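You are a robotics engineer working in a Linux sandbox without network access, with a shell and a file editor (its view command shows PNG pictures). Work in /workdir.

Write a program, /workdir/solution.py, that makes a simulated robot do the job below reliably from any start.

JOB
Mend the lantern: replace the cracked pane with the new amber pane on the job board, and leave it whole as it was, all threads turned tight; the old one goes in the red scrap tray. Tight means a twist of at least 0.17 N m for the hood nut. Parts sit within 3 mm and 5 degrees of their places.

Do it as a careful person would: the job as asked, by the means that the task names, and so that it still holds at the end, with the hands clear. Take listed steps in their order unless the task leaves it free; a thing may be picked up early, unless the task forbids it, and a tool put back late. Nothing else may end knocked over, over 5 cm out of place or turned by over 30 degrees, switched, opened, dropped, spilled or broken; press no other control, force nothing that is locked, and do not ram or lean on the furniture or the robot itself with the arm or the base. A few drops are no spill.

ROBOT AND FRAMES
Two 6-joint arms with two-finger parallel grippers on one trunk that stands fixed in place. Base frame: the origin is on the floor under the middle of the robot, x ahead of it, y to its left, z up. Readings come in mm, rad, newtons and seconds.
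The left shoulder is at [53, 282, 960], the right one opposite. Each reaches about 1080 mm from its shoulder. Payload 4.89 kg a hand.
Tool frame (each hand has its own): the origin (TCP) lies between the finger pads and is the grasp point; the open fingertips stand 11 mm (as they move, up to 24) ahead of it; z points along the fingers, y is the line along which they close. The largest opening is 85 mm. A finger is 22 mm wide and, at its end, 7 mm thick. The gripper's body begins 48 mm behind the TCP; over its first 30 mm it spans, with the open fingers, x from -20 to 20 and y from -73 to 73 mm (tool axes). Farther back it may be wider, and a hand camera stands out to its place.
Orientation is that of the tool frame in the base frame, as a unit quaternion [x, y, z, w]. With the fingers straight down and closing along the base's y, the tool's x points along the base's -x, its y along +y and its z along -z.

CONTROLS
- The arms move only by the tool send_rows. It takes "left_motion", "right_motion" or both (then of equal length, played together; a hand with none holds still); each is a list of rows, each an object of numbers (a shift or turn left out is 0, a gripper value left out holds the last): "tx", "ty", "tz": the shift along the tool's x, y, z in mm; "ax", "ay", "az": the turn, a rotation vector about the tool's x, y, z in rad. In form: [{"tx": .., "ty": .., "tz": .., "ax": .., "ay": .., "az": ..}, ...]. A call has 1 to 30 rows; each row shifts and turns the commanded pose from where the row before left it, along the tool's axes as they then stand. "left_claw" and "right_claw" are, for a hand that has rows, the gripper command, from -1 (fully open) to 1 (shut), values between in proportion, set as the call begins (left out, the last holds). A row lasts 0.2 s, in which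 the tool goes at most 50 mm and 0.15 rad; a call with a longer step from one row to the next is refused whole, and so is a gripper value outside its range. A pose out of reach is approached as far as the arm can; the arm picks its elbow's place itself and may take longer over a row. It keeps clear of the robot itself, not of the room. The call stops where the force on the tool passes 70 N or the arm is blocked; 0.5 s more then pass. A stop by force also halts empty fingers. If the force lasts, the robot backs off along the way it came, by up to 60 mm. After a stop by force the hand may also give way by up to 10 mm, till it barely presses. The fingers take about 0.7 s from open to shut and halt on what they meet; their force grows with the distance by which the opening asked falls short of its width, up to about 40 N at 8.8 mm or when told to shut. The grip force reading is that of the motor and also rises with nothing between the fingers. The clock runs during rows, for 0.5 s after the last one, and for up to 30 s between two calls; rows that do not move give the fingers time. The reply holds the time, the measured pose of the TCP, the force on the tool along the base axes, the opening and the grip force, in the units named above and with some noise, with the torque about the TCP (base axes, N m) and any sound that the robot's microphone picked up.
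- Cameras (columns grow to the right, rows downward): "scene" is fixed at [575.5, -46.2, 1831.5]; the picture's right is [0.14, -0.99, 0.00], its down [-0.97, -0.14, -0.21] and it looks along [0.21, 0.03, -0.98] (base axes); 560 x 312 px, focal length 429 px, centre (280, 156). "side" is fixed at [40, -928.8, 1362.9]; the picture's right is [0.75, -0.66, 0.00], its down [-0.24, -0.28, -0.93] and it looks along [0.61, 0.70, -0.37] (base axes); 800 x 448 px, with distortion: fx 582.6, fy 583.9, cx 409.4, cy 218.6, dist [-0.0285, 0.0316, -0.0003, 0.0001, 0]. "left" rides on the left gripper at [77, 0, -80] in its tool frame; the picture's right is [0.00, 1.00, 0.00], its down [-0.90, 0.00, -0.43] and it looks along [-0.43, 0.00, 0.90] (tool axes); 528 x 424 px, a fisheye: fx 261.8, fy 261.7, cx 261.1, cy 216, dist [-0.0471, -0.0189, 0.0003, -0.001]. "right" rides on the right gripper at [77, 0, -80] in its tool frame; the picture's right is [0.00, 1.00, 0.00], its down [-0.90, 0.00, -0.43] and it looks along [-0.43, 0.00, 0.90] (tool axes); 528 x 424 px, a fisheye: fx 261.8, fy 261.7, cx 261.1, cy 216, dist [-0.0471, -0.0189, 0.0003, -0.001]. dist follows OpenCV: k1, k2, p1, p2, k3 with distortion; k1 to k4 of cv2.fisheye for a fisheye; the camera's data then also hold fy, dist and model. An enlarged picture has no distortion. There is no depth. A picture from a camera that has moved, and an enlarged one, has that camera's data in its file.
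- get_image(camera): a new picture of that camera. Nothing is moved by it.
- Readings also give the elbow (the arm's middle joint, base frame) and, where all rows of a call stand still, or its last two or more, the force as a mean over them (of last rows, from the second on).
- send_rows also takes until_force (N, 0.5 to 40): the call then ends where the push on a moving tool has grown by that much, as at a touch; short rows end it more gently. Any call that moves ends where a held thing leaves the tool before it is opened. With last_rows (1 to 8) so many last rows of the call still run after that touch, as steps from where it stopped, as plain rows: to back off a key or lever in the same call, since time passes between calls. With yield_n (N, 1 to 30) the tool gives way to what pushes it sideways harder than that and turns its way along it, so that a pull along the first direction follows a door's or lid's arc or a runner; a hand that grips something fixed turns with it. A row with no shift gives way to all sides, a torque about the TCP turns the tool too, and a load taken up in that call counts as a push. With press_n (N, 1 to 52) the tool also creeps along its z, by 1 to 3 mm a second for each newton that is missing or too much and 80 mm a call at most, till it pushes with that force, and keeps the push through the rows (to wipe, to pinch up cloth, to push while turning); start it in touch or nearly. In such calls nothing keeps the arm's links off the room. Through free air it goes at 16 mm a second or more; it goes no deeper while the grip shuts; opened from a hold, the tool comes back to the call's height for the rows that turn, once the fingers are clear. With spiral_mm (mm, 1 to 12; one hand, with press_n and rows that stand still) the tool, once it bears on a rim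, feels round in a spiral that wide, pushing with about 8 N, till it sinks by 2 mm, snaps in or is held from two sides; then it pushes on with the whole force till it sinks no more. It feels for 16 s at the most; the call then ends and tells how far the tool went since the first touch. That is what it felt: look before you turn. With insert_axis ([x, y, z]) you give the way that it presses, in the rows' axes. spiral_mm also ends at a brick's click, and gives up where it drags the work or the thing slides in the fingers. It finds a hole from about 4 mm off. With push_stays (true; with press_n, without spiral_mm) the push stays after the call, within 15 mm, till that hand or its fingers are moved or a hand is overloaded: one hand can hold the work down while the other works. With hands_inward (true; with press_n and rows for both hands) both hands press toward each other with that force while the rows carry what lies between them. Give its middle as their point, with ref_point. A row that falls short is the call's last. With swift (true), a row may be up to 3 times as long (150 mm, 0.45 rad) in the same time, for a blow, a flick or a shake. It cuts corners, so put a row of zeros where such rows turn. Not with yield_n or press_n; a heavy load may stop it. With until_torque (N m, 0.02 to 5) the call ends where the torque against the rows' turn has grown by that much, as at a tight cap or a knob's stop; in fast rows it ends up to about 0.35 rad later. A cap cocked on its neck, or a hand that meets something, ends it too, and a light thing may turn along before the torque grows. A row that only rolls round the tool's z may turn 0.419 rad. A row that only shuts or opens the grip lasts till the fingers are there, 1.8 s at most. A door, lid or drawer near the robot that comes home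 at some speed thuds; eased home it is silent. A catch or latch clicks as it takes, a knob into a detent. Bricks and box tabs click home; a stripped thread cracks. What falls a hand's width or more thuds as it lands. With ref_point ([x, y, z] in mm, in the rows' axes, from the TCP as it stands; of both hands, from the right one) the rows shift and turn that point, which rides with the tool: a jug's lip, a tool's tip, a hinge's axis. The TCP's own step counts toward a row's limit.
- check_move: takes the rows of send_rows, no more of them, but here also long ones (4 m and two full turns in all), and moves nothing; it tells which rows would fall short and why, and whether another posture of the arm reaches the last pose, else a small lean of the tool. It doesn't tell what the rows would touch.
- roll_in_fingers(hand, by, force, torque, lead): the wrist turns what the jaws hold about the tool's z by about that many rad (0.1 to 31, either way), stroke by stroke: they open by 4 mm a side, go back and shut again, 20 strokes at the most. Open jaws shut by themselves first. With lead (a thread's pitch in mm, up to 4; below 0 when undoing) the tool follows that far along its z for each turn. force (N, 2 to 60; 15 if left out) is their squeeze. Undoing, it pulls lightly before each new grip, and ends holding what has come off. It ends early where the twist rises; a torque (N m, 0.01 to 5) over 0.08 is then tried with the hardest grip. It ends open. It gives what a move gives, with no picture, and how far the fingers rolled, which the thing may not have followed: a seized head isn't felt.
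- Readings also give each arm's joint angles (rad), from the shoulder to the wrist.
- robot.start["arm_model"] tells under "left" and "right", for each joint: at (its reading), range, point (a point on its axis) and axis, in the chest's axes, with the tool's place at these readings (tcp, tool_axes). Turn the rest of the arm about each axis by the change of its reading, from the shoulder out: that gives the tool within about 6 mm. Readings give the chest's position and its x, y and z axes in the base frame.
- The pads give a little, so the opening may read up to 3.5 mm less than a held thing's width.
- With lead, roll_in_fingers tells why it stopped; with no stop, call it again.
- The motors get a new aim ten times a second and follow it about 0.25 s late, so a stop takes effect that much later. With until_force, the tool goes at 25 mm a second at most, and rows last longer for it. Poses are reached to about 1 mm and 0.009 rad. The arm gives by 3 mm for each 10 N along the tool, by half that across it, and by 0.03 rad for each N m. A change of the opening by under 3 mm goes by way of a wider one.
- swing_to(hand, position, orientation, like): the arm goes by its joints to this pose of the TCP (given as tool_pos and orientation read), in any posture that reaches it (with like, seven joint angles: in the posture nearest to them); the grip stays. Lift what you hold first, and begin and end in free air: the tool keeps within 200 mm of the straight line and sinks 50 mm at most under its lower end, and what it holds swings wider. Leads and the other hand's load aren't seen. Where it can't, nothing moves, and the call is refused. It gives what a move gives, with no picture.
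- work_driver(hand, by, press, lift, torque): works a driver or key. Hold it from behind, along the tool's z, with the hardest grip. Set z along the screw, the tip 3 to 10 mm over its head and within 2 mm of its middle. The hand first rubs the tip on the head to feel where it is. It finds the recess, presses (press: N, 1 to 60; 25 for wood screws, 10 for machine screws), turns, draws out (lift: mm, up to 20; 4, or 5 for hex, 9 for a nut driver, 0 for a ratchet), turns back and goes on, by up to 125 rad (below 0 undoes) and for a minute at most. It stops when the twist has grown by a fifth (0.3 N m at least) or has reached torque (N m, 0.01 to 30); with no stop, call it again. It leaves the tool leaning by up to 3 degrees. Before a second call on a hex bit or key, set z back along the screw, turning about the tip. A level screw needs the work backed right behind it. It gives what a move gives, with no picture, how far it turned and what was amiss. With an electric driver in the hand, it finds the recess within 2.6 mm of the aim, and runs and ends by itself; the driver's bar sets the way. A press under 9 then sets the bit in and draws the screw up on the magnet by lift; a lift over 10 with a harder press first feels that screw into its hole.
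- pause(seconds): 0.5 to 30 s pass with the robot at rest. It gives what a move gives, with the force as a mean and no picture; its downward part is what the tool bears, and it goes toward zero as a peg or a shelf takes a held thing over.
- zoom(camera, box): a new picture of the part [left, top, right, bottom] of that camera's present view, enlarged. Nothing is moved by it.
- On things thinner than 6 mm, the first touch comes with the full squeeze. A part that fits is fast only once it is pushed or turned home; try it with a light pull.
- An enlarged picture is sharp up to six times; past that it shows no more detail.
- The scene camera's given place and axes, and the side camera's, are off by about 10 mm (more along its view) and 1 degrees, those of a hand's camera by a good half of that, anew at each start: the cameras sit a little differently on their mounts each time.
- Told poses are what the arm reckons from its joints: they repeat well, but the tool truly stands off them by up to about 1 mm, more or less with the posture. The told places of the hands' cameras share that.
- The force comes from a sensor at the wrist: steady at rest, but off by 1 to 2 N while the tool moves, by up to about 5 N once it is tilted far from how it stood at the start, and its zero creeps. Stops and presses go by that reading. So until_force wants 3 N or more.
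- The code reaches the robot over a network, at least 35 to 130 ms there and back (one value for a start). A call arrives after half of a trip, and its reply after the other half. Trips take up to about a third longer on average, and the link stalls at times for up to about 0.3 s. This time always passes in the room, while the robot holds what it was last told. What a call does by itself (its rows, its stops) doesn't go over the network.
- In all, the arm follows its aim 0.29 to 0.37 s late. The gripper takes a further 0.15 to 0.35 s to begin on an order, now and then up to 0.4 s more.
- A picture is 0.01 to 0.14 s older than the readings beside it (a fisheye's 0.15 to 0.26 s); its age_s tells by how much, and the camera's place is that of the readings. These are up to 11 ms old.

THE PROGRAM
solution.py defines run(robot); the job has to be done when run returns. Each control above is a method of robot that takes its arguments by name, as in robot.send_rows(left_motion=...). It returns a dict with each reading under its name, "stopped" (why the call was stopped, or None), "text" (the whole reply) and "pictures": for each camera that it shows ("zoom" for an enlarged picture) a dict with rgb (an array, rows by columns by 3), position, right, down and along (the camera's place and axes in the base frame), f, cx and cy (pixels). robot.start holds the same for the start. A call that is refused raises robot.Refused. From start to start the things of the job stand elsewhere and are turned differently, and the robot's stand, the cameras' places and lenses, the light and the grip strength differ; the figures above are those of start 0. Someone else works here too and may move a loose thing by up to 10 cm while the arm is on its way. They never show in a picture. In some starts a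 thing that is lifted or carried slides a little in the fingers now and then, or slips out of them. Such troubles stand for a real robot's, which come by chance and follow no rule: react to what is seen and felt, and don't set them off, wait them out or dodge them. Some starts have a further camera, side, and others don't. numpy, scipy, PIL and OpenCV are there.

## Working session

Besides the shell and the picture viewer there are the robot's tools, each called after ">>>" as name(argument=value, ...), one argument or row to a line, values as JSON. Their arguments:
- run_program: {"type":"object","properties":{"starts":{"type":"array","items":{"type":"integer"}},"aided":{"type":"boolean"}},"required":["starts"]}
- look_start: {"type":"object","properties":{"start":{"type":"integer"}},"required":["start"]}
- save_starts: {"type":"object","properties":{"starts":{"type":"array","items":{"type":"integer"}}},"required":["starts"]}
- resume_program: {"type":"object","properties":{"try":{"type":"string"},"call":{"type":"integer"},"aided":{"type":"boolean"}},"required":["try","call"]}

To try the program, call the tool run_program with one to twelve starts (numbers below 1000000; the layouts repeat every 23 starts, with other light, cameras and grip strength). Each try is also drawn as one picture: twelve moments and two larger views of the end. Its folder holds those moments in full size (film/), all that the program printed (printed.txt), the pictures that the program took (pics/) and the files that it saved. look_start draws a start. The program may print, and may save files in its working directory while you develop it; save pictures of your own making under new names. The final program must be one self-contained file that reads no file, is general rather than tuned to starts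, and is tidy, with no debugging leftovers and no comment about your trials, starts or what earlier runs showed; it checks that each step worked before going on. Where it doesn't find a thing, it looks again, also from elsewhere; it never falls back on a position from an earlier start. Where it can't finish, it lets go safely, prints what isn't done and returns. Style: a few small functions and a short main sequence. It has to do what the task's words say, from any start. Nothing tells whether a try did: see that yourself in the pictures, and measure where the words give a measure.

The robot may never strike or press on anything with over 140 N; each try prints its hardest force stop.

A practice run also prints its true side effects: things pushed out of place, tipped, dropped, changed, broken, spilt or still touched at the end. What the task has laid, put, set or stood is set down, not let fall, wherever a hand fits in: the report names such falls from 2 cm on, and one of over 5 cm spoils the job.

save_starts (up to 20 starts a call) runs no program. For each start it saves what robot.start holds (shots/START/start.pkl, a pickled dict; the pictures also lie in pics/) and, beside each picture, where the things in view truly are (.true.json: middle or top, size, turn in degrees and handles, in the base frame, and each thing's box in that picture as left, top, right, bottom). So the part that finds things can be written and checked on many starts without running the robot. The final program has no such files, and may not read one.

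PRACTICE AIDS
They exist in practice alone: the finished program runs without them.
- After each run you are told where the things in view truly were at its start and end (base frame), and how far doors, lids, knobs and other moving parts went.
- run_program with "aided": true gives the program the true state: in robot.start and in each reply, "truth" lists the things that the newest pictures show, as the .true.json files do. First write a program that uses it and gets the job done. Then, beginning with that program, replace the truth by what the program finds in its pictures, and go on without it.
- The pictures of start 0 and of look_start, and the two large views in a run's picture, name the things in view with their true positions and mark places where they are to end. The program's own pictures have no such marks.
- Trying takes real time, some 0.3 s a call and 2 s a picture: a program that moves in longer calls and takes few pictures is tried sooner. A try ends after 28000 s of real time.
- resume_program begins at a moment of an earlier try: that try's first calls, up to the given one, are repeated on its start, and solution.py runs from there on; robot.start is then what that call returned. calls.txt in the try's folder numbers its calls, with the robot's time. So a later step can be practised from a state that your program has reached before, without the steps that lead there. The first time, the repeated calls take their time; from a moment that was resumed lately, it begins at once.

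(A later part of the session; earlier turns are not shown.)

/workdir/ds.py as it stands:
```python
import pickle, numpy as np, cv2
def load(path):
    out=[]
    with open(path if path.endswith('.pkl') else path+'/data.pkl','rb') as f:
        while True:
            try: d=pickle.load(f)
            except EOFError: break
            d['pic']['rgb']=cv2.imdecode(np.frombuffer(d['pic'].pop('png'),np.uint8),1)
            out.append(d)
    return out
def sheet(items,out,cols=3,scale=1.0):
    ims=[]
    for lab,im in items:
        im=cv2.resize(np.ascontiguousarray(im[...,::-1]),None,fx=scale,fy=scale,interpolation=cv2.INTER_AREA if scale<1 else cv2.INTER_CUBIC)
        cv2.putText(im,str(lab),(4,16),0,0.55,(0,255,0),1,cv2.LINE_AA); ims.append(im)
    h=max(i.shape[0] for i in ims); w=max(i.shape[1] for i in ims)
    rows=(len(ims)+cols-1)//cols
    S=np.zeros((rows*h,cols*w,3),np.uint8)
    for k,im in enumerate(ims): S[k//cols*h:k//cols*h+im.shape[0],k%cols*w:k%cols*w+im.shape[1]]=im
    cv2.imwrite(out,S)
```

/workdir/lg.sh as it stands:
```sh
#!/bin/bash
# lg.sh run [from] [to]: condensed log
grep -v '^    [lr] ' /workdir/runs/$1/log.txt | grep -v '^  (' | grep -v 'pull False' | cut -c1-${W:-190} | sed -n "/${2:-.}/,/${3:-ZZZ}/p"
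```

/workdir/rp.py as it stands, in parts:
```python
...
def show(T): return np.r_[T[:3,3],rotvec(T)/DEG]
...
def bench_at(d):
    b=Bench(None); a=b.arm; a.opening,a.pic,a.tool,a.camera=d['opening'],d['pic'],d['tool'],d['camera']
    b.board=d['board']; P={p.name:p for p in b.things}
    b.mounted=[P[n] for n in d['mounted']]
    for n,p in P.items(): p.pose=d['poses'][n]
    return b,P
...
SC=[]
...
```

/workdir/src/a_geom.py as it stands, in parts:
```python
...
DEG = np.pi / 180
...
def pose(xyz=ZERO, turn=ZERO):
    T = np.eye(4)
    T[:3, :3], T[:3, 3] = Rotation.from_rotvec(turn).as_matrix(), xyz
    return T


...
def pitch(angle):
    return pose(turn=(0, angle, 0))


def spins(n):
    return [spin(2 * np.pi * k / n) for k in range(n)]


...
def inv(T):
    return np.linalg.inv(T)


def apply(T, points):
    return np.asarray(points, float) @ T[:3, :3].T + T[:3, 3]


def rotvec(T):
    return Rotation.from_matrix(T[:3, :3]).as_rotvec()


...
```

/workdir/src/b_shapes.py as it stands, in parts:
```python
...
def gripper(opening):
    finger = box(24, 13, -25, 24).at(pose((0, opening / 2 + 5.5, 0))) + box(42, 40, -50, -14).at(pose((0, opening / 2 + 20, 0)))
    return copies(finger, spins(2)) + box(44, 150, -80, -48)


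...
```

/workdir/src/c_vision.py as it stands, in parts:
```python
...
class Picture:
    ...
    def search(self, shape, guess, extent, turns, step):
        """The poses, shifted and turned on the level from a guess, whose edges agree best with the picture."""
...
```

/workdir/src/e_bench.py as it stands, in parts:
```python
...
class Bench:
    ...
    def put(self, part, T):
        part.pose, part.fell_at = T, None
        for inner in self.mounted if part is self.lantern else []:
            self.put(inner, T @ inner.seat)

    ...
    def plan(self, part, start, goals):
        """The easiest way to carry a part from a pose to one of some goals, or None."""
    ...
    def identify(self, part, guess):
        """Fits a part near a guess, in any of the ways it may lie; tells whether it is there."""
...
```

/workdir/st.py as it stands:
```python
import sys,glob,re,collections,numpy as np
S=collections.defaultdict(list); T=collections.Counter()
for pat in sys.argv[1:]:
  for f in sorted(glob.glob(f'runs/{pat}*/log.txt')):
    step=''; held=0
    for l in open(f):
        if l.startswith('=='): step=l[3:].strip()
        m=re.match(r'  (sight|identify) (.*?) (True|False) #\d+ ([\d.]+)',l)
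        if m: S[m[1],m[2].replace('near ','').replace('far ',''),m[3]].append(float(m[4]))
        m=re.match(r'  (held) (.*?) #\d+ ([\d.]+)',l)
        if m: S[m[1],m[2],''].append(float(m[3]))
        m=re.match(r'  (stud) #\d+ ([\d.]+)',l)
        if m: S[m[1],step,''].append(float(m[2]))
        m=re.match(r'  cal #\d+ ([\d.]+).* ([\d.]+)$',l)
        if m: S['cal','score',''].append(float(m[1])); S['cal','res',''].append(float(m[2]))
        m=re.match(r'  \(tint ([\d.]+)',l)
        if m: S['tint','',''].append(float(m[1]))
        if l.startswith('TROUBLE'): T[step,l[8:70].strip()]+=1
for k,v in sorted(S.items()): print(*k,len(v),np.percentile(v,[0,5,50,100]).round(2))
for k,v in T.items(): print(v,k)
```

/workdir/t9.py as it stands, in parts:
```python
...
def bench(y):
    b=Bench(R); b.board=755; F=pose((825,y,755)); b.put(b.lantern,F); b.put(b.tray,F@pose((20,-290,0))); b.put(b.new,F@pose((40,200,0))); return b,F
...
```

```bash
cd /workdir; sed -n '/== scrap/,$p' runs/023_start62/log.txt | grep -v '^  (' | cut -c1-230 | head -60; python3 - <<'E'
from ds import *
D=load('runs/023_start62')
for d in D[36:52]: print(d['n'],d['tag'][-40:],d['t'])
E
```

```text
== scrap cracked pane
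    l t=403.2 n=9 [793.9, 47.1, 1001.6] F [0.1, -0.9, 0.0] Tz -0.01 op 85.1 {'t_claw': -1.0} 
  identify lantern True #37 0.75 0.75 0.75 0.75 [824.7  48.2 754.9  -0.1  -0.3  -0.7] -> [824.6  49.2 754.8  -0.1  -0.3  -0.7] 
  sight cracked pane True #38 0.61 [774.6  49.8 770.6  -0.   -0.3  -0.5] 
    l t=407.5 n=13 [540.6, 339.4, 1078.5] F [0.5, -1.4, -0.7] Tz 0.0 op 85.1  
    r t=410.4 n=11 [813.7, -244.0, 1002.3] F [-0.2, 0.3, 0.0] Tz -0.01 op 85.1 {'t_claw': -1.0} 
  identify scrap tray True #39 0.75 0.72 0.70 0.67 [ 844.1 -243.7  754.9    0.    -0.    -0.4] -> [ 845.5 -242.9  754.7    0.     0.1   -1. ] 
  plan cracked pane ('right', (89, 0), (-1, 30), array([ 844.2, -317.9,  759.7,  -23.2,   23.7,   86.8]))
    r t=415.8 n=16 [774.7, 50.0, 948.2] F [0.5, 0.0, 0.1] Tz 0.0 op 20.5 {'t_claw': 0.53} 
  sight cracked pane True #40 0.47 [774.6  49.8 770.6  -0.5   0.1 178.9] 
    r t=417.2 n=3 [774.4, 50.1, 916.0] F [-0.2, 0.1, -0.4] Tz 0.0 op 20.5  
    r t=418.4 n=3 [774.4, 49.8, 917.9] F [-0.3, 0.2, 0.1] Tz 0.0 op 20.5  
    r t=420.7 n=8 [774.3, 49.1, 878.5] F [0.1, 0.1, 0.1] Tz 0.02 op 20.5 {'_force': 4.0} 
    r t=422.0 n=1 [774.0, 49.2, 878.5] F [-1.5, 0.3, 0.3] Tz 0.09 op 4.2 {'t_claw': 1.0} 
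    r t=423.8 n=6 [774.1, 49.3, 903.9] F [-2.6, 0.5, -0.8] Tz 0.11 op 4.2 {'_force': 8.0} 
    r t=428.7 n=21 [845.7, -265.5, 1014.4] F [0.2, 0.6, -0.3] Tz -0.01 op 4.2  
    r t=435.2 n=15 [845.8, -264.5, 879.5] F [0.6, 0.6, -0.3] Tz -0.04 op 4.2 {'_force': 8.0} ['stopped in row 13 (right hand): the force on the tool changed by as much as was asked; the commanded pose now ']
TROUBLE the right hand met something on its way down
    r t=440.3 n=22 [774.8, 49.4, 1028.1] F [0.1, 0.4, -1.1] Tz 0.0 op 4.2  
    r t=442.6 n=14 [774.8, 49.6, 998.2] F [-0.3, 0.2, 0.3] Tz 0.02 op 4.2 {'_force': 8.0} ['stopped in row 4 (right hand): the force on the tool changed by as much as was asked; the commanded pose now l']
TROUBLE the right hand met something on its way down
    r t=444.1 n=2 [774.8, 49.6, 998.2] F [0.0, 0.4, 0.1] Tz 0.02 op 16.0 {'t_claw': 0.62} 
    r t=445.0 n=1 [774.8, 49.6, 998.2] F [-0.2, 0.6, 0.0] Tz 0.01 op 16.0 {'_force': 15.0} 
    r t=449.8 n=16 [745.0, 49.3, 1002.5] F [0.3, 0.5, 0.3] Tz 0.01 op 85.1 {'t_claw': -1.0} 
  identify cracked pane False #41 0.43 0.35 0.32 0.31 [774.6  49.8 770.6  -0.5   0.1 178.9] -> [774.6  49.8 770.6  -0.5   0.1 178.9] 
    r t=452.8 n=10 [795.4, -171.0, 1002.8] F [0.2, 0.5, 0.1] Tz 0.0 op 85.1 {'t_claw': -1.0} 
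  identify cracked pane False #43 0.33 0.33 0.33 0.31 [1039.7 -157.2  756.8    0.    90.     0. ] -> [774.6  49.8 770.6  -0.5   0.1 178.9] 
  hunt cracked pane False #43 0.33 0.33 0.33 0.31
    r t=458.5 n=10 [664.5, 48.7, 1002.4] F [0.0, 0.5, -0.1] Tz 0.0 op 85.1 {'t_claw': -1.0} 
  identify cracked pane True #45 0.45 0.45 0.44 0.43 [908.8 -57.3 756.8 -18.8  88.6  18.8] -> [909.8 -56.1 756.8 -18.9  88.6  18.9] 
  hunt cracked pane True #45 0.45 0.45 0.44 0.43
    r t=464.1 n=12 [816.9, -242.9, 1002.8] F [0.6, 0.2, 0.5] Tz 0.01 op 85.1 {'t_claw': -1.0} 
  identify scrap tray True #46 0.72 0.72 0.72 0.72 [ 845.5 -242.9  754.7    0.     0.1   -1. ] -> [ 845.2 -243.9  754.7    0.     0.    -1. ] 
  plan cracked pane None
TROUBLE no hand can get at the cracked pane
    r t=465.6 n=2 [817.0, -242.9, 1002.8] F [0.4, 0.3, 0.2] Tz 0.01 op 85.1 {'t_claw': -1.0} 
    r t=466.5 n=1 [817.0, -242.9, 1002.8] F [0.4, 0.3, 0.1] Tz 0.0 op 85.1 {'_force': 15.0} 
    r t=469.0 n=9 [876.2, -55.7, 1003.4] F [-0.1, 0.5, 0.1] Tz -0.02 op 85.1 {'t_claw': -1.0} 
  identify cracked pane False #47 0.20 0.20 0.19 0.19 [909.8 -56.1 756.8 -18.9  88.6  18.9] -> [909.8 -56.1 756.8 -18.9  88.6  18.9] 
    r t=471.7 n=8 [794.3, -171.1, 1003.1] F [-0.3, 0.5, 0.1] Tz -0.01 op 85.1 {'t_claw': -1.0} 
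  identify cracked pane False #49 0.34 0.34 0.32 0.29 [677.9 127.4 756.8  69.3  69.3 -69.3] -> [909.8 -56.1 756.8 -18.9  88.6  18.9] 
  identify cracked pane False #50 0.22 0.22 0.21 0.21 [677.9  62.4 756.8  69.3  69.3 -69.3] -> [909.8 -56.1 756.8 -18.9  88.6  18.9] 
  hunt cracked pane False #50 0.22 0.22 0.21 0.21
    r t=477.4 n=10 [663.7, 49.2, 1003.2] F [-0.1, 0.4, 0.2] Tz 0.0 op 85.1 {'t_claw': -1.0} 
  identify cracked pane True #52 0.45 0.45 0.44 0.44 [907.3 -57.5 756.8 -18.8  88.6  18.8] -> [910.9 -55.2 756.8 -18.8  88.6  18.8] 
  hunt cracked pane True #52 0.45 0.45 0.44 0.44
    r t=482.9 n=12 [815.2, -243.9, 1002.5] F [-0.1, 0.6, -0.2] Tz 0.0 op 85.1 {'t_claw': -1.0} 
  identify scrap tray True #53 0.74 0.74 0.72 0.71 [ 845.2 -243.9  754.7    0.     0.    -1. ] -> [ 845.4 -243.6  754.8    0.     0.1   -0.9] 
  plan cracked pane None
TROUBLE no hand can get at the cracked pane
    r t=484.4 n=2 [815.1, -243.7, 1002.5] F [-0.1, -0.2, -0.1] Tz 0.01 op 85.1 {'t_claw': -1.0} 
    r t=485.3 n=1 [815.1, -243.7, 1002.5] F [-0.2, 0.3, -0.1] Tz 0.01 op 85.1 {'_force': 15.0} 
    r t=487.8 n=9 [877.1, -55.7, 1001.9] F [-0.4, 0.6, -0.3] Tz -0.02 op 85.1 {'t_claw': -1.0} 
  identify cracked pane False #54 0.21 0.21 0.19 0.18 [910.9 -55.2 756.8 -18.8  88.6  18.8] -> [910.9 -55.2 756.8 -18.8  88.6  18.8] 
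    r t=490.5 n=8 [793.9, -171.3, 1003.7] F [0.5, 0.1, -0.2] Tz 0.01 op 85.1 {'t_claw': -1.0} 
  identify cracked pane False #56 0.34 0.33 0.33 0.33 [1038.4 -162.8  756.8   -4.7   89.9    4.7] -> [910.9 -55.2 756.8 -18.8  88.6  18.8] 
  hunt cracked pane False #56 0.34 0.33 0.33 0.33
    r t=495.9 n=10 [663.8, 48.6, 1003.0] F [-0.1, 0.1, 0.3] Tz 0.01 op 85.1 {'t_claw': -1.0} 
  identify cracked pane False #58 0.42 0.42 0.42 0.41 [908.3 -57.7 756.8 -18.8  88.6  18.8] -> [910.9 -55.2 756.8 -18.8  88.6  18.8] 
  hunt cracked pane False #58 0.42 0.42 0.42 0.41
37 <module>/work_on/locate/locate/identify 403.2
38 _run_code/<module>/work_on/locate/sight 403.2
39 <module>/work_on/scrap/locate/identify 410.4
40 work_on/scrap/take/reach_round/sight 415.8
41 un_code/<module>/work_on/locate/identify 449.8
42 module>/work_on/locate/search_round/hunt 452.8
43 ork_on/locate/search_round/hunt/identify 452.8
44 module>/work_on/locate/search_round/hunt 458.5
45 ork_on/locate/search_round/hunt/identify 458.5
46 <module>/work_on/scrap/locate/identify 464.1
47 un_code/<module>/work_on/locate/identify 469.0
48 module>/work_on/locate/search_round/hunt 471.7
49 ork_on/locate/search_round/hunt/identify 471.7
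50 ork_on/locate/search_round/hunt/identify 471.7
51 module>/work_on/locate/search_round/hunt 477.4
52 ork_on/locate/search_round/hunt/identify 477.4
```

View /workdir/runs/023_start62/film.png

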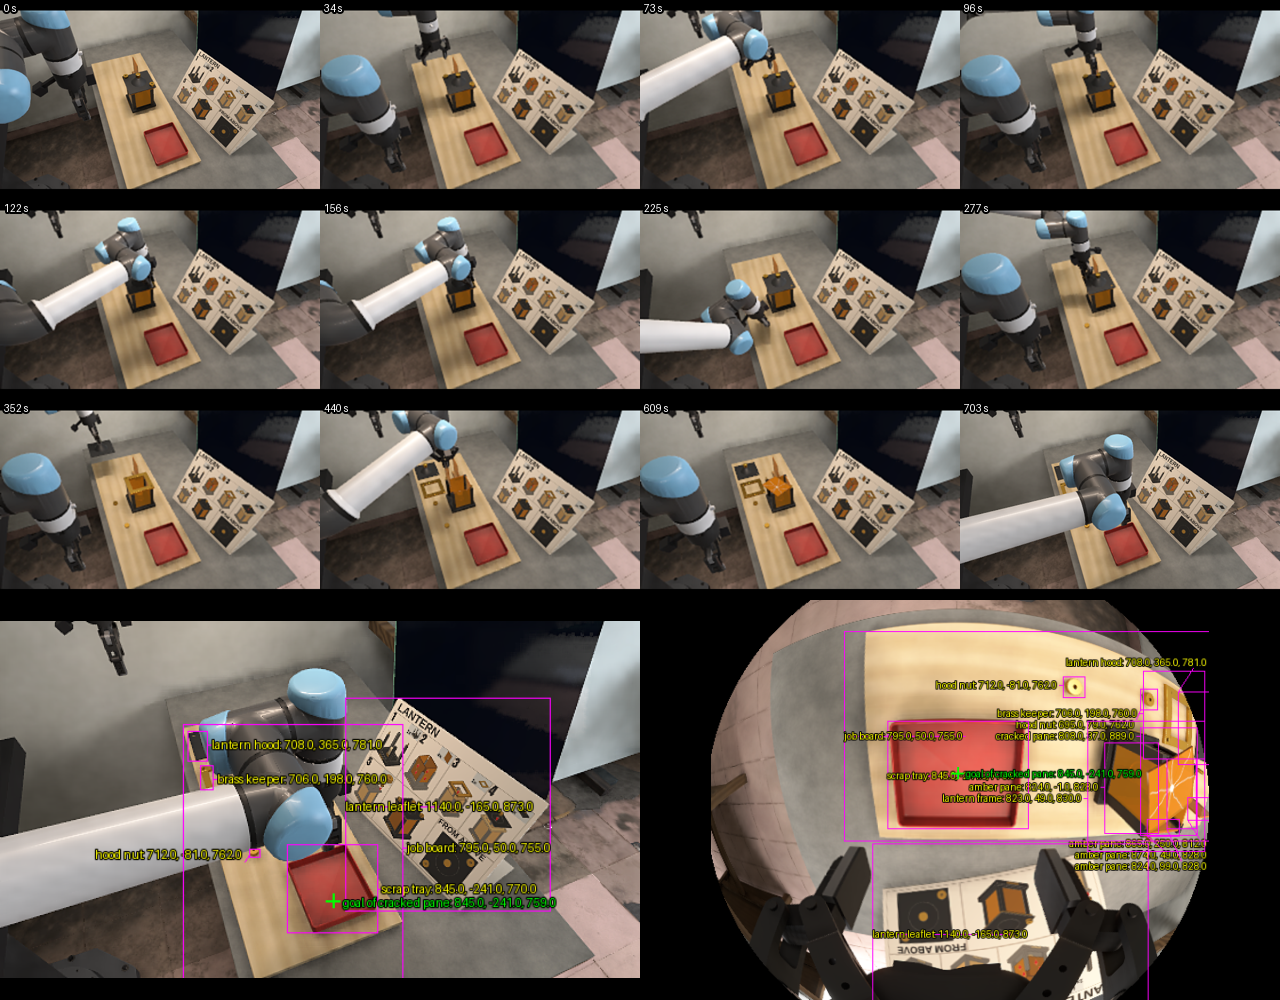

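```bash
cd /workdir; cat > t18.py <<'E'
from t9 import *
b,F=bench(0)
for p in (*b.nuts,b.hood,b.keeper): b.mounted.remove(p); b.put(p,F@pose((*p.parking[:2],0)))
slant=30*DEG
for fx in (-75,-72,-69,-66,-62):
    feet=[b.tray.pose@T@pose((fx,0,5)) for T in spins(4)[1::2]]
    way=b.plan(b.old,b.old.pose,[f@pitch(slant) for f in feet]); foot=way.goal@pitch(-slant); aim=way.goal@way.grip
    m=1e9
    for angle in np.linspace(slant + 9 * DEG, 86 * DEG, 20):
        edge = apply(pitch(angle), (0, 0, 115))
        point = edge + apply(pitch(slant), (-21, 0, 21.5 - min(28, (edge[2] - 8) / np.cos(slant))))
        T=pose(apply(foot, point), rotvec(aim))
    P=apply(inv(b.tray.pose)@T,gripper(40).points)
    low=P[P[:,2]<31]; print(fx,'max |y| of hand below rim',abs(low[:,1]).max().round(1),'lowest z',P[:,2].min().round(1),'lowest z over wall',P[abs(P[:,1])>78][:,2].min().round(1), show(T))
E
python3 t18.py; for r in 56 57 58 66; do sed -n '/plan cracked/,/== fit_in new/p' runs/023_start$r/log.txt | grep -v '^  (' | cut -c1-150 | sed -n '1p;9,15p'; done
```

```text
-75 max |y| of hand below rim 94.2 lowest z 5.3 lowest z over wall 24.2 [ 845.   -257.73  797.12    0.    173.87  -46.59]
-72 max |y| of hand below rim 97.2 lowest z 5.3 lowest z over wall 24.2 [ 845.   -254.73  797.12    0.    173.87  -46.59]
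-69 max |y| of hand below rim 100.2 lowest z 5.3 lowest z over wall 24.2 [ 845.   -251.73  797.12    0.    173.87  -46.59]
-66 max |y| of hand below rim 103.2 lowest z 5.3 lowest z over wall 24.2 [ 845.   -331.27  797.12    0.    173.87   46.59]
-62 max |y| of hand below rim 107.2 lowest z 5.3 lowest z over wall 24.2 [ 845.   -335.27  797.12    0.    173.87   46.59]
  plan cracked pane ('right', (90, 0), (0, 30), array([ 845.5, -366. ,  760.2,  -23.5,   23.5,   87.6]))
    r t=442.7 n=21 [848.7, -311.8, 1014.0] F [2.2, 0.2, -0.4] Tz -0.16 op 4.1  
    r t=449.6 n=15 [848.3, -311.1, 868.7] F [2.5, -0.3, -0.5] Tz -0.18 op 4.1 {'_force': 8.0} 
    r t=451.7 n=15 [848.5, -311.3, 856.6] F [2.0, 0.2, 0.3] Tz -0.17 op 4.1 {'_force': 3.0} ['stopped in row 7 (right hand): the force on the tool cha
    r t=453.4 n=2 [848.5, -311.3, 856.6] F [1.8, 0.2, 0.5] Tz -0.14 op 40.0 {'t_claw': 0.06} 
    r t=458.2 n=20 [845.2, -258.6, 797.2] F [2.2, 0.0, 0.6] Tz -0.16 op 40.0 {'_force': 5.0} 
    r t=459.7 n=4 [845.8, -252.8, 808.6] F [1.8, -0.3, 0.3] Tz -0.15 op 40.0 {'_force': 4.0} 
    r t=462.6 n=11 [815.9, -366.5, 1003.5] F [0.9, 0.7, 0.3] Tz -0.01 op 85.1 {'t_claw': -1.0} 
  plan cracked pane ('right', (90, 0), (-1, 30), array([ 844. , -368. ,  760.2,  -23.1,   23.8,   86.9]))
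    r t=437.9 n=21 [844.4, -314.4, 1014.4] F [0.2, -0.8, -1.3] Tz -0.01 op 4.0  
    r t=444.8 n=15 [845.5, -314.5, 869.1] F [0.1, -1.1, -0.7] Tz 0.01 op 4.0 {'_force': 8.0} 
    r t=447.3 n=15 [845.4, -313.7, 853.1] F [0.2, -0.7, 0.2] Tz -0.01 op 4.0 {'_force': 3.0} ['stopped in row 9 (right hand): the force on the tool ch
    r t=449.0 n=2 [845.3, -313.7, 853.0] F [0.3, -0.8, -0.3] Tz -0.02 op 40.0 {'t_claw': 0.06} 
    r t=453.7 n=20 [845.7, -260.8, 797.6] F [0.3, -1.2, -0.2] Tz -0.01 op 40.0 {'_force': 5.0} 
    r t=455.2 n=4 [845.5, -255.2, 807.4] F [0.2, -1.0, -0.2] Tz -0.02 op 40.0 {'_force': 4.0} 
    r t=458.1 n=11 [813.7, -368.8, 1003.6] F [0.3, 0.1, -0.1] Tz -0.01 op 85.2 {'t_claw': -1.0} 
  plan cracked pane ('right', (91, 0), (-1, 30), array([ 844.7, -367.2,  759.9,  -23.5,   23.4,   87.3]))
    r t=448.2 n=21 [845.4, -312.3, 1016.8] F [1.0, 0.4, -2.3] Tz -0.09 op 4.1  
    r t=455.2 n=15 [845.8, -313.1, 871.6] F [1.2, 0.2, -1.7] Tz -0.11 op 4.1 {'_force': 8.0} 
    r t=457.9 n=15 [846.4, -313.4, 854.0] F [0.9, 0.2, -1.0] Tz -0.09 op 4.1 {'_force': 3.0} ['stopped in row 10 (right hand): the force on the tool c
    r t=459.6 n=2 [846.4, -313.4, 854.0] F [1.2, 0.3, -1.7] Tz -0.11 op 40.0 {'t_claw': 0.06} 
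    r t=464.4 n=20 [845.4, -259.3, 797.3] F [0.5, 0.0, -1.5] Tz -0.07 op 40.0 {'_force': 5.0} 
    r t=466.2 n=5 [845.5, -253.2, 807.1] F [1.4, 0.2, -1.7] Tz -0.15 op 40.0 {'_force': 4.0} 
    r t=469.1 n=11 [813.8, -367.3, 1003.0] F [0.4, 0.2, -0.1] Tz 0.02 op 85.3 {'t_claw': -1.0} 
  plan cracked pane ('right', (90, 10), (0, 31), array([ 845. , -267.7,  759.1,  -23.2,   23.6,   87.3]))
    r t=430.9 n=21 [843.2, -215.3, 1013.6] F [0.0, 1.9, -0.8] Tz -0.08 op 4.1  
    r t=437.9 n=15 [843.5, -214.8, 867.8] F [-0.3, 1.8, -0.8] Tz -0.03 op 4.1 {'_force': 8.0} 
    r t=440.3 n=15 [843.4, -214.5, 852.0] F [-0.2, 1.7, 1.6] Tz -0.04 op 4.1 {'_force': 3.0} ['stopped in row 9 (right hand): the force on the tool ch
    r t=442.0 n=2 [843.4, -214.5, 851.9] F [-0.4, 2.2, 0.4] Tz -0.06 op 40.1 {'t_claw': 0.06} 
    r t=446.7 n=20 [846.7, -160.6, 796.6] F [-0.1, 1.3, -0.5] Tz -0.05 op 40.1 {'_force': 5.0} 
    r t=448.4 n=5 [844.5, -154.3, 806.9] F [0.1, 2.3, 0.5] Tz -0.11 op 40.1 {'_force': 4.0} 
    r t=451.3 n=11 [814.9, -267.2, 1002.7] F [-0.4, -0.3, -0.1] Tz 0.02 op 84.7 {'t_claw': -1.0} 
```

```bash
cd /workdir; grep -h '  held' runs/02[123]*/log.txt | awk '{print}' | python3 -c "
import sys,re,numpy as np
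for l in sys.stdin:
    v=np.array(re.search(r'\[(.*?)\]',l)[1].split(),float)
    if abs(v[:3]).max()>2 or abs(v[3:]).max()>1.5: print(l.strip()[:110])
"; for r in 57 66 64; do echo $r; W=150 ./lg.sh 023_start$r | grep -E 'False|TROUBLE|held|pull True|^==' | tr '\n' ';' | sed 's/  */ /g' | cut -c1-1500; echo; done; python3 st.py 023
```

```text
held new pane #47 0.78 0.76 0.75 [ 0.2 -0.1  4.4  0.3 -0.1 -0.3] err [-0.1 -0.5 -4.4] tyaw -89.0 tilt 1
held new pane #47 0.84 0.84 0.76 [-0.3 -0.   6.8  0.1  0.1 -0. ] err [ 1.2 -1.3 -0.3] tyaw -90.0 tilt 0
held new pane #47 0.79 0.79 0.77 [ 0.1 -0.3  4.8  0.3  0.1  0. ] err [ 0.2 -0.  -0.1] tyaw -91.0 tilt 0
held new pane #47 0.85 0.85 0.84 [-0.7  0.1  2.4  0.1  0.2  0.1]
held far nut #76 0.81 0.80 0.79 [-0.4  0.   5.7 -0.   0.   0. ]
held new pane #49 0.86 0.85 0.81 [-0.   0.6  4.5  0.1  0.  -0.4]
held new pane #46 0.87 0.83 0.77 [ 0.4 -0.2 -2.6  0.3  0.2 -0. ]
held new pane #46 0.85 0.79 0.77 [ 0.1 -0.2 -2.2  0.3 -0.1 -0.2]
held keeper #55 0.51 0.47 0.41 [-0.1 -0.3  7.2 -0.6  0.6  0.1]
held hood #63 0.66 0.65 0.65 [ 0.7  0.   5.9 -0.1  1.1  1.2]
held hood #63 0.70 0.69 0.69 [ 0.4 -0.1  5.7 -0.3  0.4  0.2]
held near nut #71 0.82 0.80 0.31 [-0.6  0.4  2.7 -0.   0.  -0. ]
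held new pane #47 0.84 0.83 0.83 [-0.1 -0.2  8.   0.1  0.1  0.2]
57
== survey None; hunt scrap tray False #14 0.03 0.03 0.03 0.00;== park far nut; pull True;== park near nut; pull True;== park hood;== park keeper;== scrap cracked pane;== fit_in new pane; held new pane #47 0.89 0.86 0.74 [ 0.2 -0.7 -1.4 0.1 -0. -0.2] ;== fit_in keeper; held keeper #55 0.77 0.50 0.45 [-0.2 -0.2 -0.6 0.1 0.2 -0. ] ;== fit_in hood; held hood #63 0.67 0.64 0.43 [ 0.1 -0. -0.3 0.1 -0.1 -0. ] ; held hood #64 0.69 0.68 0.54 [ 0.3 -0.1 -0. -0. -0.5 -0. ] ; held hood #65 0.67 0.67 0.30 [-0.1 0.2 0. 0.1 0. -0. ] ; held hood #66 0.66 0.66 0.29 [ 0. 0.2 0. 0.1 -0. -0. ] ;== screw_on near nut; held near nut #72 0.81 0.58 0.56 [-0.4 0.3 -0. -0. -0. -0. ] ;== screw_on far nut; held far nut #79 0.81 0.80 0.31 [-1. 0.2 0.8 -0. 0.2 -0. ] ;

66
== survey None; hunt scrap tray False #14 0.05 0.03 0.03 0.03;== park far nut; pull True;== park near nut; pull True;== park hood;== park keeper;== scrap cracked pane;== fit_in new pane; held new pane #47 0.84 0.83 0.83 [-0.1 -0.2 8. 0.1 0.1 0.2] ; held new pane #48 0.81 0.78 0.74 [-0.2 -0. -0.7 -0.1 -0. 0.1] ; held new pane #49 0.86 0.80 0.75 [-0.6 0.1 -1.3 0.1 -0.1 -0.1] ; held new pane #50 0.84 0.84 0.81 [-0.1 0.1 -0.1 0.1 0. -0.1] ;== fit_in keeper; held keeper #58 0.77 0.77 0.45 [ 0.2 -0. -0.4 -0.2 0.3 0. ] ;== fit_in hood; held hood #66 0.74 0.74 0.46 [-0.1 0.1 -0.4 -0.3 0. 0. ] ;== screw_on near nut; held near nut #72 0.77 0.47 0.41 [-0.5 0.1 -0.6 -0. 0. 0. ] ;== screw_on far nut; held far nut #79 0.84 0.83 0.41 [-1. 0.2 0.8 -0. 0.2 -0. ] ;

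64
== survey None; identify lantern False #2 0.43 0.40 0.40 0.40 [842.2 -64.6 710. 0. 0. 0. ] -> None ;== park far nut; pull True;== park near nut; pull True;== park hood;== park keeper;== scrap cracked pane;== fit_in new pane; held new pane #47 0.78 0.78 0.69 [ 0.5 -0.2 0.3 -0.3 0.1 -0.9] ; held new pane #48 0.81 0.79 0.71 [ 0.1 0. -0.1 -0. 0.1 -0.1] ;== fit_in keeper; held keeper #56 0.71 0.71 0.43 [ 0.2 -0. -0.6 -0. 0.4 -0.7] ;== fit_in hood; held hood #64 0.71 0.70 0.70 [ 0.2 -0. -0.8 0. 0. 0. ] ; held hood #65 0.60 0.60 0.60 [-0.3 0.1 0.2 0. 0.2 -0.1] ;== screw_on near nut; held near nut #71 0.82 0.80 0.31 [-0.6 0.4 2.7 -0. 0. -0. ] ;== screw_on far nut; held far nut #78 0.87 0.87 0.27 [-0.7 0. 0.4 -0. 0.2 0. ] ;

cal res  96 [0.02 0.04 0.37 1.01]
cal score  96 [0.69 0.73 0.8  0.86]
held far nut  11 [0.75 0.76 0.82 0.89]
held hood  15 [0.6  0.62 0.69 0.78]
held keeper  11 [0.51 0.6  0.73 0.78]
held near nut  11 [0.77 0.78 0.81 0.87]
held new pane  15 [0.78 0.8  0.84 0.89]
identify cracked pane False 35 [0.19 0.2  0.34 0.62]
identify cracked pane True 20 [0.45 0.45 0.92 0.96]
identify hood True 23 [0.82 0.82 0.86 0.89]
identify keeper True 23 [0.65 0.65 0.74 0.76]
identify lantern False 2 [0.43 0.44 0.54 0.65]
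identify lantern True 183 [0.55 0.63 0.73 0.8 ]
identify new pane True 23 [0.52 0.55 0.74 0.78]
identify nut False 1 [0.02 0.02 0.02 0.02]
identify nut True 47 [0.88 0.92 0.94 0.96]
identify scrap tray True 33 [0.58 0.65 0.74 0.82]
sight cracked pane True 24 [0.34 0.36 0.56 0.74]
sight hood True 46 [0.64 0.7  0.78 0.84]
sight keeper True 46 [0.6  0.66 0.79 0.84]
sight new pane True 22 [0.44 0.49 0.7  0.93]
sight nut True 93 [0.68 0.73 0.82 0.88]
stud fit_in hood  22 [0.71 0.74 0.82 0.88]
stud fit_in keeper  22 [0.79 0.81 0.86 0.91]
stud fit_in new pane  22 [0.79 0.81 0.86 0.9 ]
stud screw_on far nut  11 [0.74 0.74 0.79 0.82]
stud screw_on near nut  11 [0.76 0.78 0.82 0.84]
tint   146 [0.19 0.4  0.9  0.98]
1 ('screw_on near nut', 'the fingers missed the near nut')
2 ('scrap cracked pane', 'the right hand met something on its way down')
9 ('scrap cracked pane', 'no hand can get at the cracked pane')
4 ('scrap cracked pane', 'cannot find the cracked pane')
1 ('scrap cracked pane', 'giving up')
```

```bash
cd /workdir; grep -h -B3 'identify lantern False' runs/023*/log.txt | cut -c1-200; echo; sed -n '/held new pane/,/^==/p' runs/023_start66/log.txt | grep -v '^  (' | cut -c1-125 | head -24; echo; sed -n '/held hood/,/^==/p' runs/023_start57/log.txt | grep -v '^  (' | cut -c1-125 | head -24
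```

```text
    r t=2.1 n=7 [540.2, -339.8, 1077.6] F [0.1, -0.2, 0.2] Tz -0.01 op 85.2  
    l t=4.6 n=9 [720.0, 60.7, 1107.2] F [0.0, 0.0, -0.1] Tz 0.02 op 85.2 {'t_claw': -1.0} 
  (hunt #1 0.71 0.70 0.40 0.40
  identify lantern False #2 0.43 0.40 0.40 0.40 [842.2 -64.6 710.    0.    0.    0. ] -> None 
--
  twist 0.28336878506228885
    l t=687.0 n=9 [796.3, -1.6, 1003.8] F [-0.3, 0.5, -0.7] Tz -0.02 op 85.1 {'t_claw': -1.0} 
  (hunt #69 0.84 0.84 0.40
  identify lantern False #70 0.65 0.65 0.65 0.65 [826.9  -1.2 755.5   0.1  -0.2  -0.1] -> [826.9  -1.2 755.5   0.1  -0.2  -0.1] 

  held new pane #47 0.84 0.83 0.83 [-0.1 -0.2  8.   0.1  0.1  0.2] 
    l t=483.4 n=3 [773.7, 99.6, 1007.9] F [0.4, -0.2, -0.4] Tz 0.04 op 4.1  
    l t=485.5 n=7 [774.0, 99.6, 995.4] F [0.4, -0.4, -0.1] Tz 0.03 op 4.1 {'_force': 4.0} 
    l t=491.0 n=24 [774.2, 99.5, 879.4] F [-0.9, -0.3, -0.3] Tz 0.08 op 4.1 {'_force': 5.0} 
    l t=493.4 n=8 [774.5, 99.5, 1015.0] F [-0.3, -0.5, -0.9] Tz 0.03 op 4.1  
  held new pane #48 0.81 0.78 0.74 [-0.2 -0.  -0.7 -0.1 -0.   0.1] 
    l t=494.8 n=3 [774.7, 99.4, 1007.2] F [-0.3, -0.1, -0.7] Tz 0.03 op 4.1  
    l t=496.1 n=3 [773.0, 100.1, 1006.8] F [0.1, -0.2, -0.7] Tz 0.03 op 4.1  
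    l t=498.2 n=7 [773.1, 99.9, 994.2] F [-0.1, -0.3, -0.3] Tz 0.04 op 4.1 {'_force': 4.0} 
    l t=503.8 n=24 [773.9, 99.9, 878.9] F [0.0, 0.4, 0.5] Tz 0.05 op 4.1 {'_force': 5.0} 
    l t=506.1 n=8 [773.5, 100.1, 1014.0] F [-0.8, -0.2, -0.6] Tz 0.02 op 4.1  
  held new pane #49 0.86 0.80 0.75 [-0.6  0.1 -1.3  0.1 -0.1 -0.1] 
    l t=507.6 n=3 [774.5, 100.6, 1005.6] F [-0.4, -0.4, -0.1] Tz 0.02 op 4.1  
    l t=508.9 n=3 [774.5, 100.5, 1005.3] F [0.0, -0.1, -1.0] Tz 0.02 op 4.1  
    l t=511.4 n=7 [774.6, 100.6, 994.4] F [0.1, 0.1, 1.5] Tz 0.02 op 4.1 {'_force': 4.0} ['stopped in row 7 (left hand): the 
    l t=512.8 n=3 [775.3, 100.1, 1012.5] F [-0.3, -0.5, -0.5] Tz 0.03 op 4.1  
  held new pane #50 0.84 0.84 0.81 [-0.1  0.1 -0.1  0.1  0.  -0.1] 
    l t=514.2 n=3 [772.8, 100.0, 1005.6] F [0.0, 0.1, -0.4] Tz 0.03 op 4.1  
    l t=516.3 n=7 [773.2, 100.2, 992.0] F [0.5, -0.1, 0.0] Tz 0.0 op 4.1 {'_force': 4.0} 
    l t=522.2 n=24 [773.8, 99.6, 878.8] F [-0.1, 0.6, 1.7] Tz 0.03 op 4.1 {'_force': 5.0} ['stopped in row 24 (left hand): th
    l t=523.9 n=2 [773.8, 99.6, 878.8] F [-0.1, 0.4, 0.8] Tz 0.04 op 24.0 {'t_claw': 0.44} 
    l t=528.1 n=17 [793.8, 99.7, 1002.2] F [-0.1, -0.1, 0.1] Tz 0.01 op 85.2 {'t_claw': -1.0} 
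  identify lantern True #51 0.72 0.72 0.72 0.72 [823.9  99.2 754.3   0.    0.   -0.3] -> [824.7  99.2 754.2   0.   -0.3  -0.4
  sight new pane True #52 0.61 [774.7  99.6 769.9   0.   -0.3  -0.3] 

  held hood #63 0.67 0.64 0.43 [ 0.1 -0.  -0.3  0.1 -0.1 -0. ] 
    l t=575.9 n=3 [821.7, -0.7, 972.8] F [-0.5, 0.1, -2.4] Tz 0.0 op 23.6  
    l t=577.2 n=3 [823.2, -1.5, 970.8] F [0.0, -0.1, -2.9] Tz 0.01 op 23.6  
    l t=578.7 n=7 [823.0, -1.7, 966.7] F [-0.1, -0.1, -1.5] Tz 0.01 op 23.6 {'_force': 4.0} ['stopped in row 5 (left hand): t
    l t=580.1 n=3 [821.9, -1.0, 978.2] F [0.1, -0.6, -3.1] Tz 0.0 op 23.6  
  held hood #64 0.69 0.68 0.54 [ 0.3 -0.1 -0.  -0.  -0.5 -0. ] 
    l t=581.5 n=3 [822.2, -1.1, 970.8] F [-0.3, -0.1, -2.4] Tz 0.01 op 23.6  
    l t=582.9 n=3 [822.8, -1.5, 971.5] F [-0.6, -0.4, -2.0] Tz 0.01 op 23.6  
    l t=584.5 n=7 [822.8, -1.8, 966.5] F [-0.6, 0.1, -1.9] Tz 0.01 op 23.6 {'_force': 4.0} ['stopped in row 5 (left hand): th
    l t=585.8 n=3 [822.4, -1.2, 978.5] F [0.4, 0.1, -2.7] Tz -0.02 op 23.6  
  held hood #65 0.67 0.67 0.30 [-0.1  0.2  0.   0.1  0.  -0. ] 
    l t=587.2 n=3 [823.7, -0.8, 971.0] F [-0.6, -0.3, -2.4] Tz 0.0 op 23.6  
    l t=588.6 n=3 [823.3, -2.0, 971.5] F [-0.3, -0.4, -2.2] Tz 0.0 op 23.6  
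    l t=590.1 n=7 [823.3, -2.1, 966.5] F [-1.1, 0.5, -1.4] Tz -0.04 op 23.6 {'_force': 4.0} ['stopped in row 5 (left hand): t
    l t=591.4 n=3 [823.2, -1.1, 978.7] F [-0.6, 0.4, -2.9] Tz -0.03 op 23.6  
  held hood #66 0.66 0.66 0.29 [ 0.   0.2  0.   0.1 -0.  -0. ] 
    l t=592.9 n=3 [821.2, -2.0, 972.0] F [-0.3, 0.3, -1.6] Tz -0.01 op 23.6  
    l t=594.2 n=3 [821.6, -1.8, 971.2] F [-0.6, -0.2, -1.9] Tz 0.01 op 23.6  
    l t=596.3 n=7 [821.3, -2.2, 958.3] F [-0.6, 0.3, -0.5] Tz -0.01 op 23.6 {'_force': 4.0} 
    l t=597.5 n=2 [821.5, -2.1, 958.1] F [-1.0, -0.2, 0.2] Tz 0.01 op 23.6 {'_force': 5.0} ['stopped in row 2 (left hand): th
    l t=599.2 n=2 [821.5, -2.0, 958.1] F [-0.6, 0.0, 0.6] Tz 0.01 op 44.0 {'t_claw': -0.02} 
    l t=601.1 n=6 [796.0, -0.7, 1003.6] F [0.0, 0.2, 0.2] Tz 0.0 op 85.2 {'t_claw': -1.0} 
  identify lantern True #67 0.69 0.69 0.68 0.68 [825.5  -1.5 755.2   0.    0.    0.2] -> [825.2  -1.7 755.3   0.   -0.1   0.3
  sight hood True #68 0.71 [825.4  -1.9 897.4   0.   -0.1   0.4] 
```

```bash
cd /workdir; grep -l 'identify lantern False #70' runs/023*/log.txt; f=$(grep -l 'identify lantern False #70' runs/023*/log.txt); grep -A8 'identify lantern False #70' $f | cut -c1-180; r=$(basename $(dirname $f)); cat > t19.py <<E
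from rp import *
D=load('runs/$r'); b,P=bench_at(D[69]); print(b.board,b.identify(b.lantern,b.lantern.pose)); 
for T,s in SC: print(show(T),round(s,2))
E
python3 t19.py; grep -h '  board' runs/02[23]*/log.txt | awk '{printf "%.1f ",$2}'
```

```text
runs/023_start65/log.txt
  identify lantern False #70 0.65 0.65 0.65 0.65 [826.9  -1.2 755.5   0.1  -0.2  -0.1] -> [826.9  -1.2 755.5   0.1  -0.2  -0.1] 
    l t=691.0 n=9 [796.6, 218.7, 1004.1] F [-0.3, -0.1, -0.3] Tz -0.02 op 85.1 {'t_claw': -1.0} 
  (hunt #71 0.66 0.12 0.09 0.08
  identify lantern True #72 0.55 0.55 0.54 0.53 [825.8   0.3 755.4   0.    0.    0. ] -> [825.6  -1.4 755.7  -0.1  -0.2  -0.2] 
  hunt lantern True #72 0.55 0.55 0.54 0.53
  sight near nut True #73 0.75 [775.3  49.  901.4  -0.1  -0.2  -0.7] 
== screw_on far nut
    l t=698.6 n=13 [679.8, -129.1, 1003.4] F [-0.2, 0.5, -0.4] Tz -0.02 op 85.1 {'t_claw': -1.0} 
  (hunt #73 0.75
755.4476988263743 False
[826.8  -1.  757.    0.1  -0.3  -0.1] 0.65
[827.2  -0.8 755.6   0.1  -0.2  -0.3] 0.47
[826.8  -1.  757.    0.1  -0.3  -0.1] 0.65
[827.2  -0.8 755.6   0.1  -0.2  -0.3] 0.47
[826.7 -16.  757.1   0.1  -0.2  -0.1] 0.34
[827.3 -16.9 755.5   0.1  -0.2  -0.2] 0.26
[826.8  14.8 757.2   0.1  -0.2  -0.1] 0.32
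[827.2  15.8 755.5   0.1  -0.2  -0. ] 0.25
[814.9  -9.3 756.2   0.2  -0.1 -12. ] 0.27
[815.2  -8.9 755.5   0.2  -0.1 -12. ] 0.26
[826.8  -1.  757.1   0.1  -0.3  -0.1] 0.65
[827.2  -0.7 755.6   0.1  -0.2  -0.3] 0.47
[826.8  -1.  757.1   0.1  -0.3  -0.1] 0.65
[827.2  -0.7 755.6   0.1  -0.2  -0.3] 0.47
[827.  -17.1 756.6   0.   -0.1  -0. ] 0.34
[827.2 -17.1 755.5   0.   -0.   -0.1] 0.28
[826.7  15.  757.1   0.1  -0.2   0.1] 0.31
[827.2  15.8 755.5   0.1  -0.2  -0. ] 0.26
[816.3  -8.4 754.3   0.1  -0.1 -11.5] 0.27
[815.9  -8.5 755.4   0.2  -0.1 -11.5] 0.27
755.8 754.0 754.6 755.8 755.5 756.0 755.5 756.1 755.0 755.4 755.8 755.9 755.3 755.2 755.0 754.8 756.1 754.9 754.8 754.9 755.6 755.4 754.3 755.2 
```

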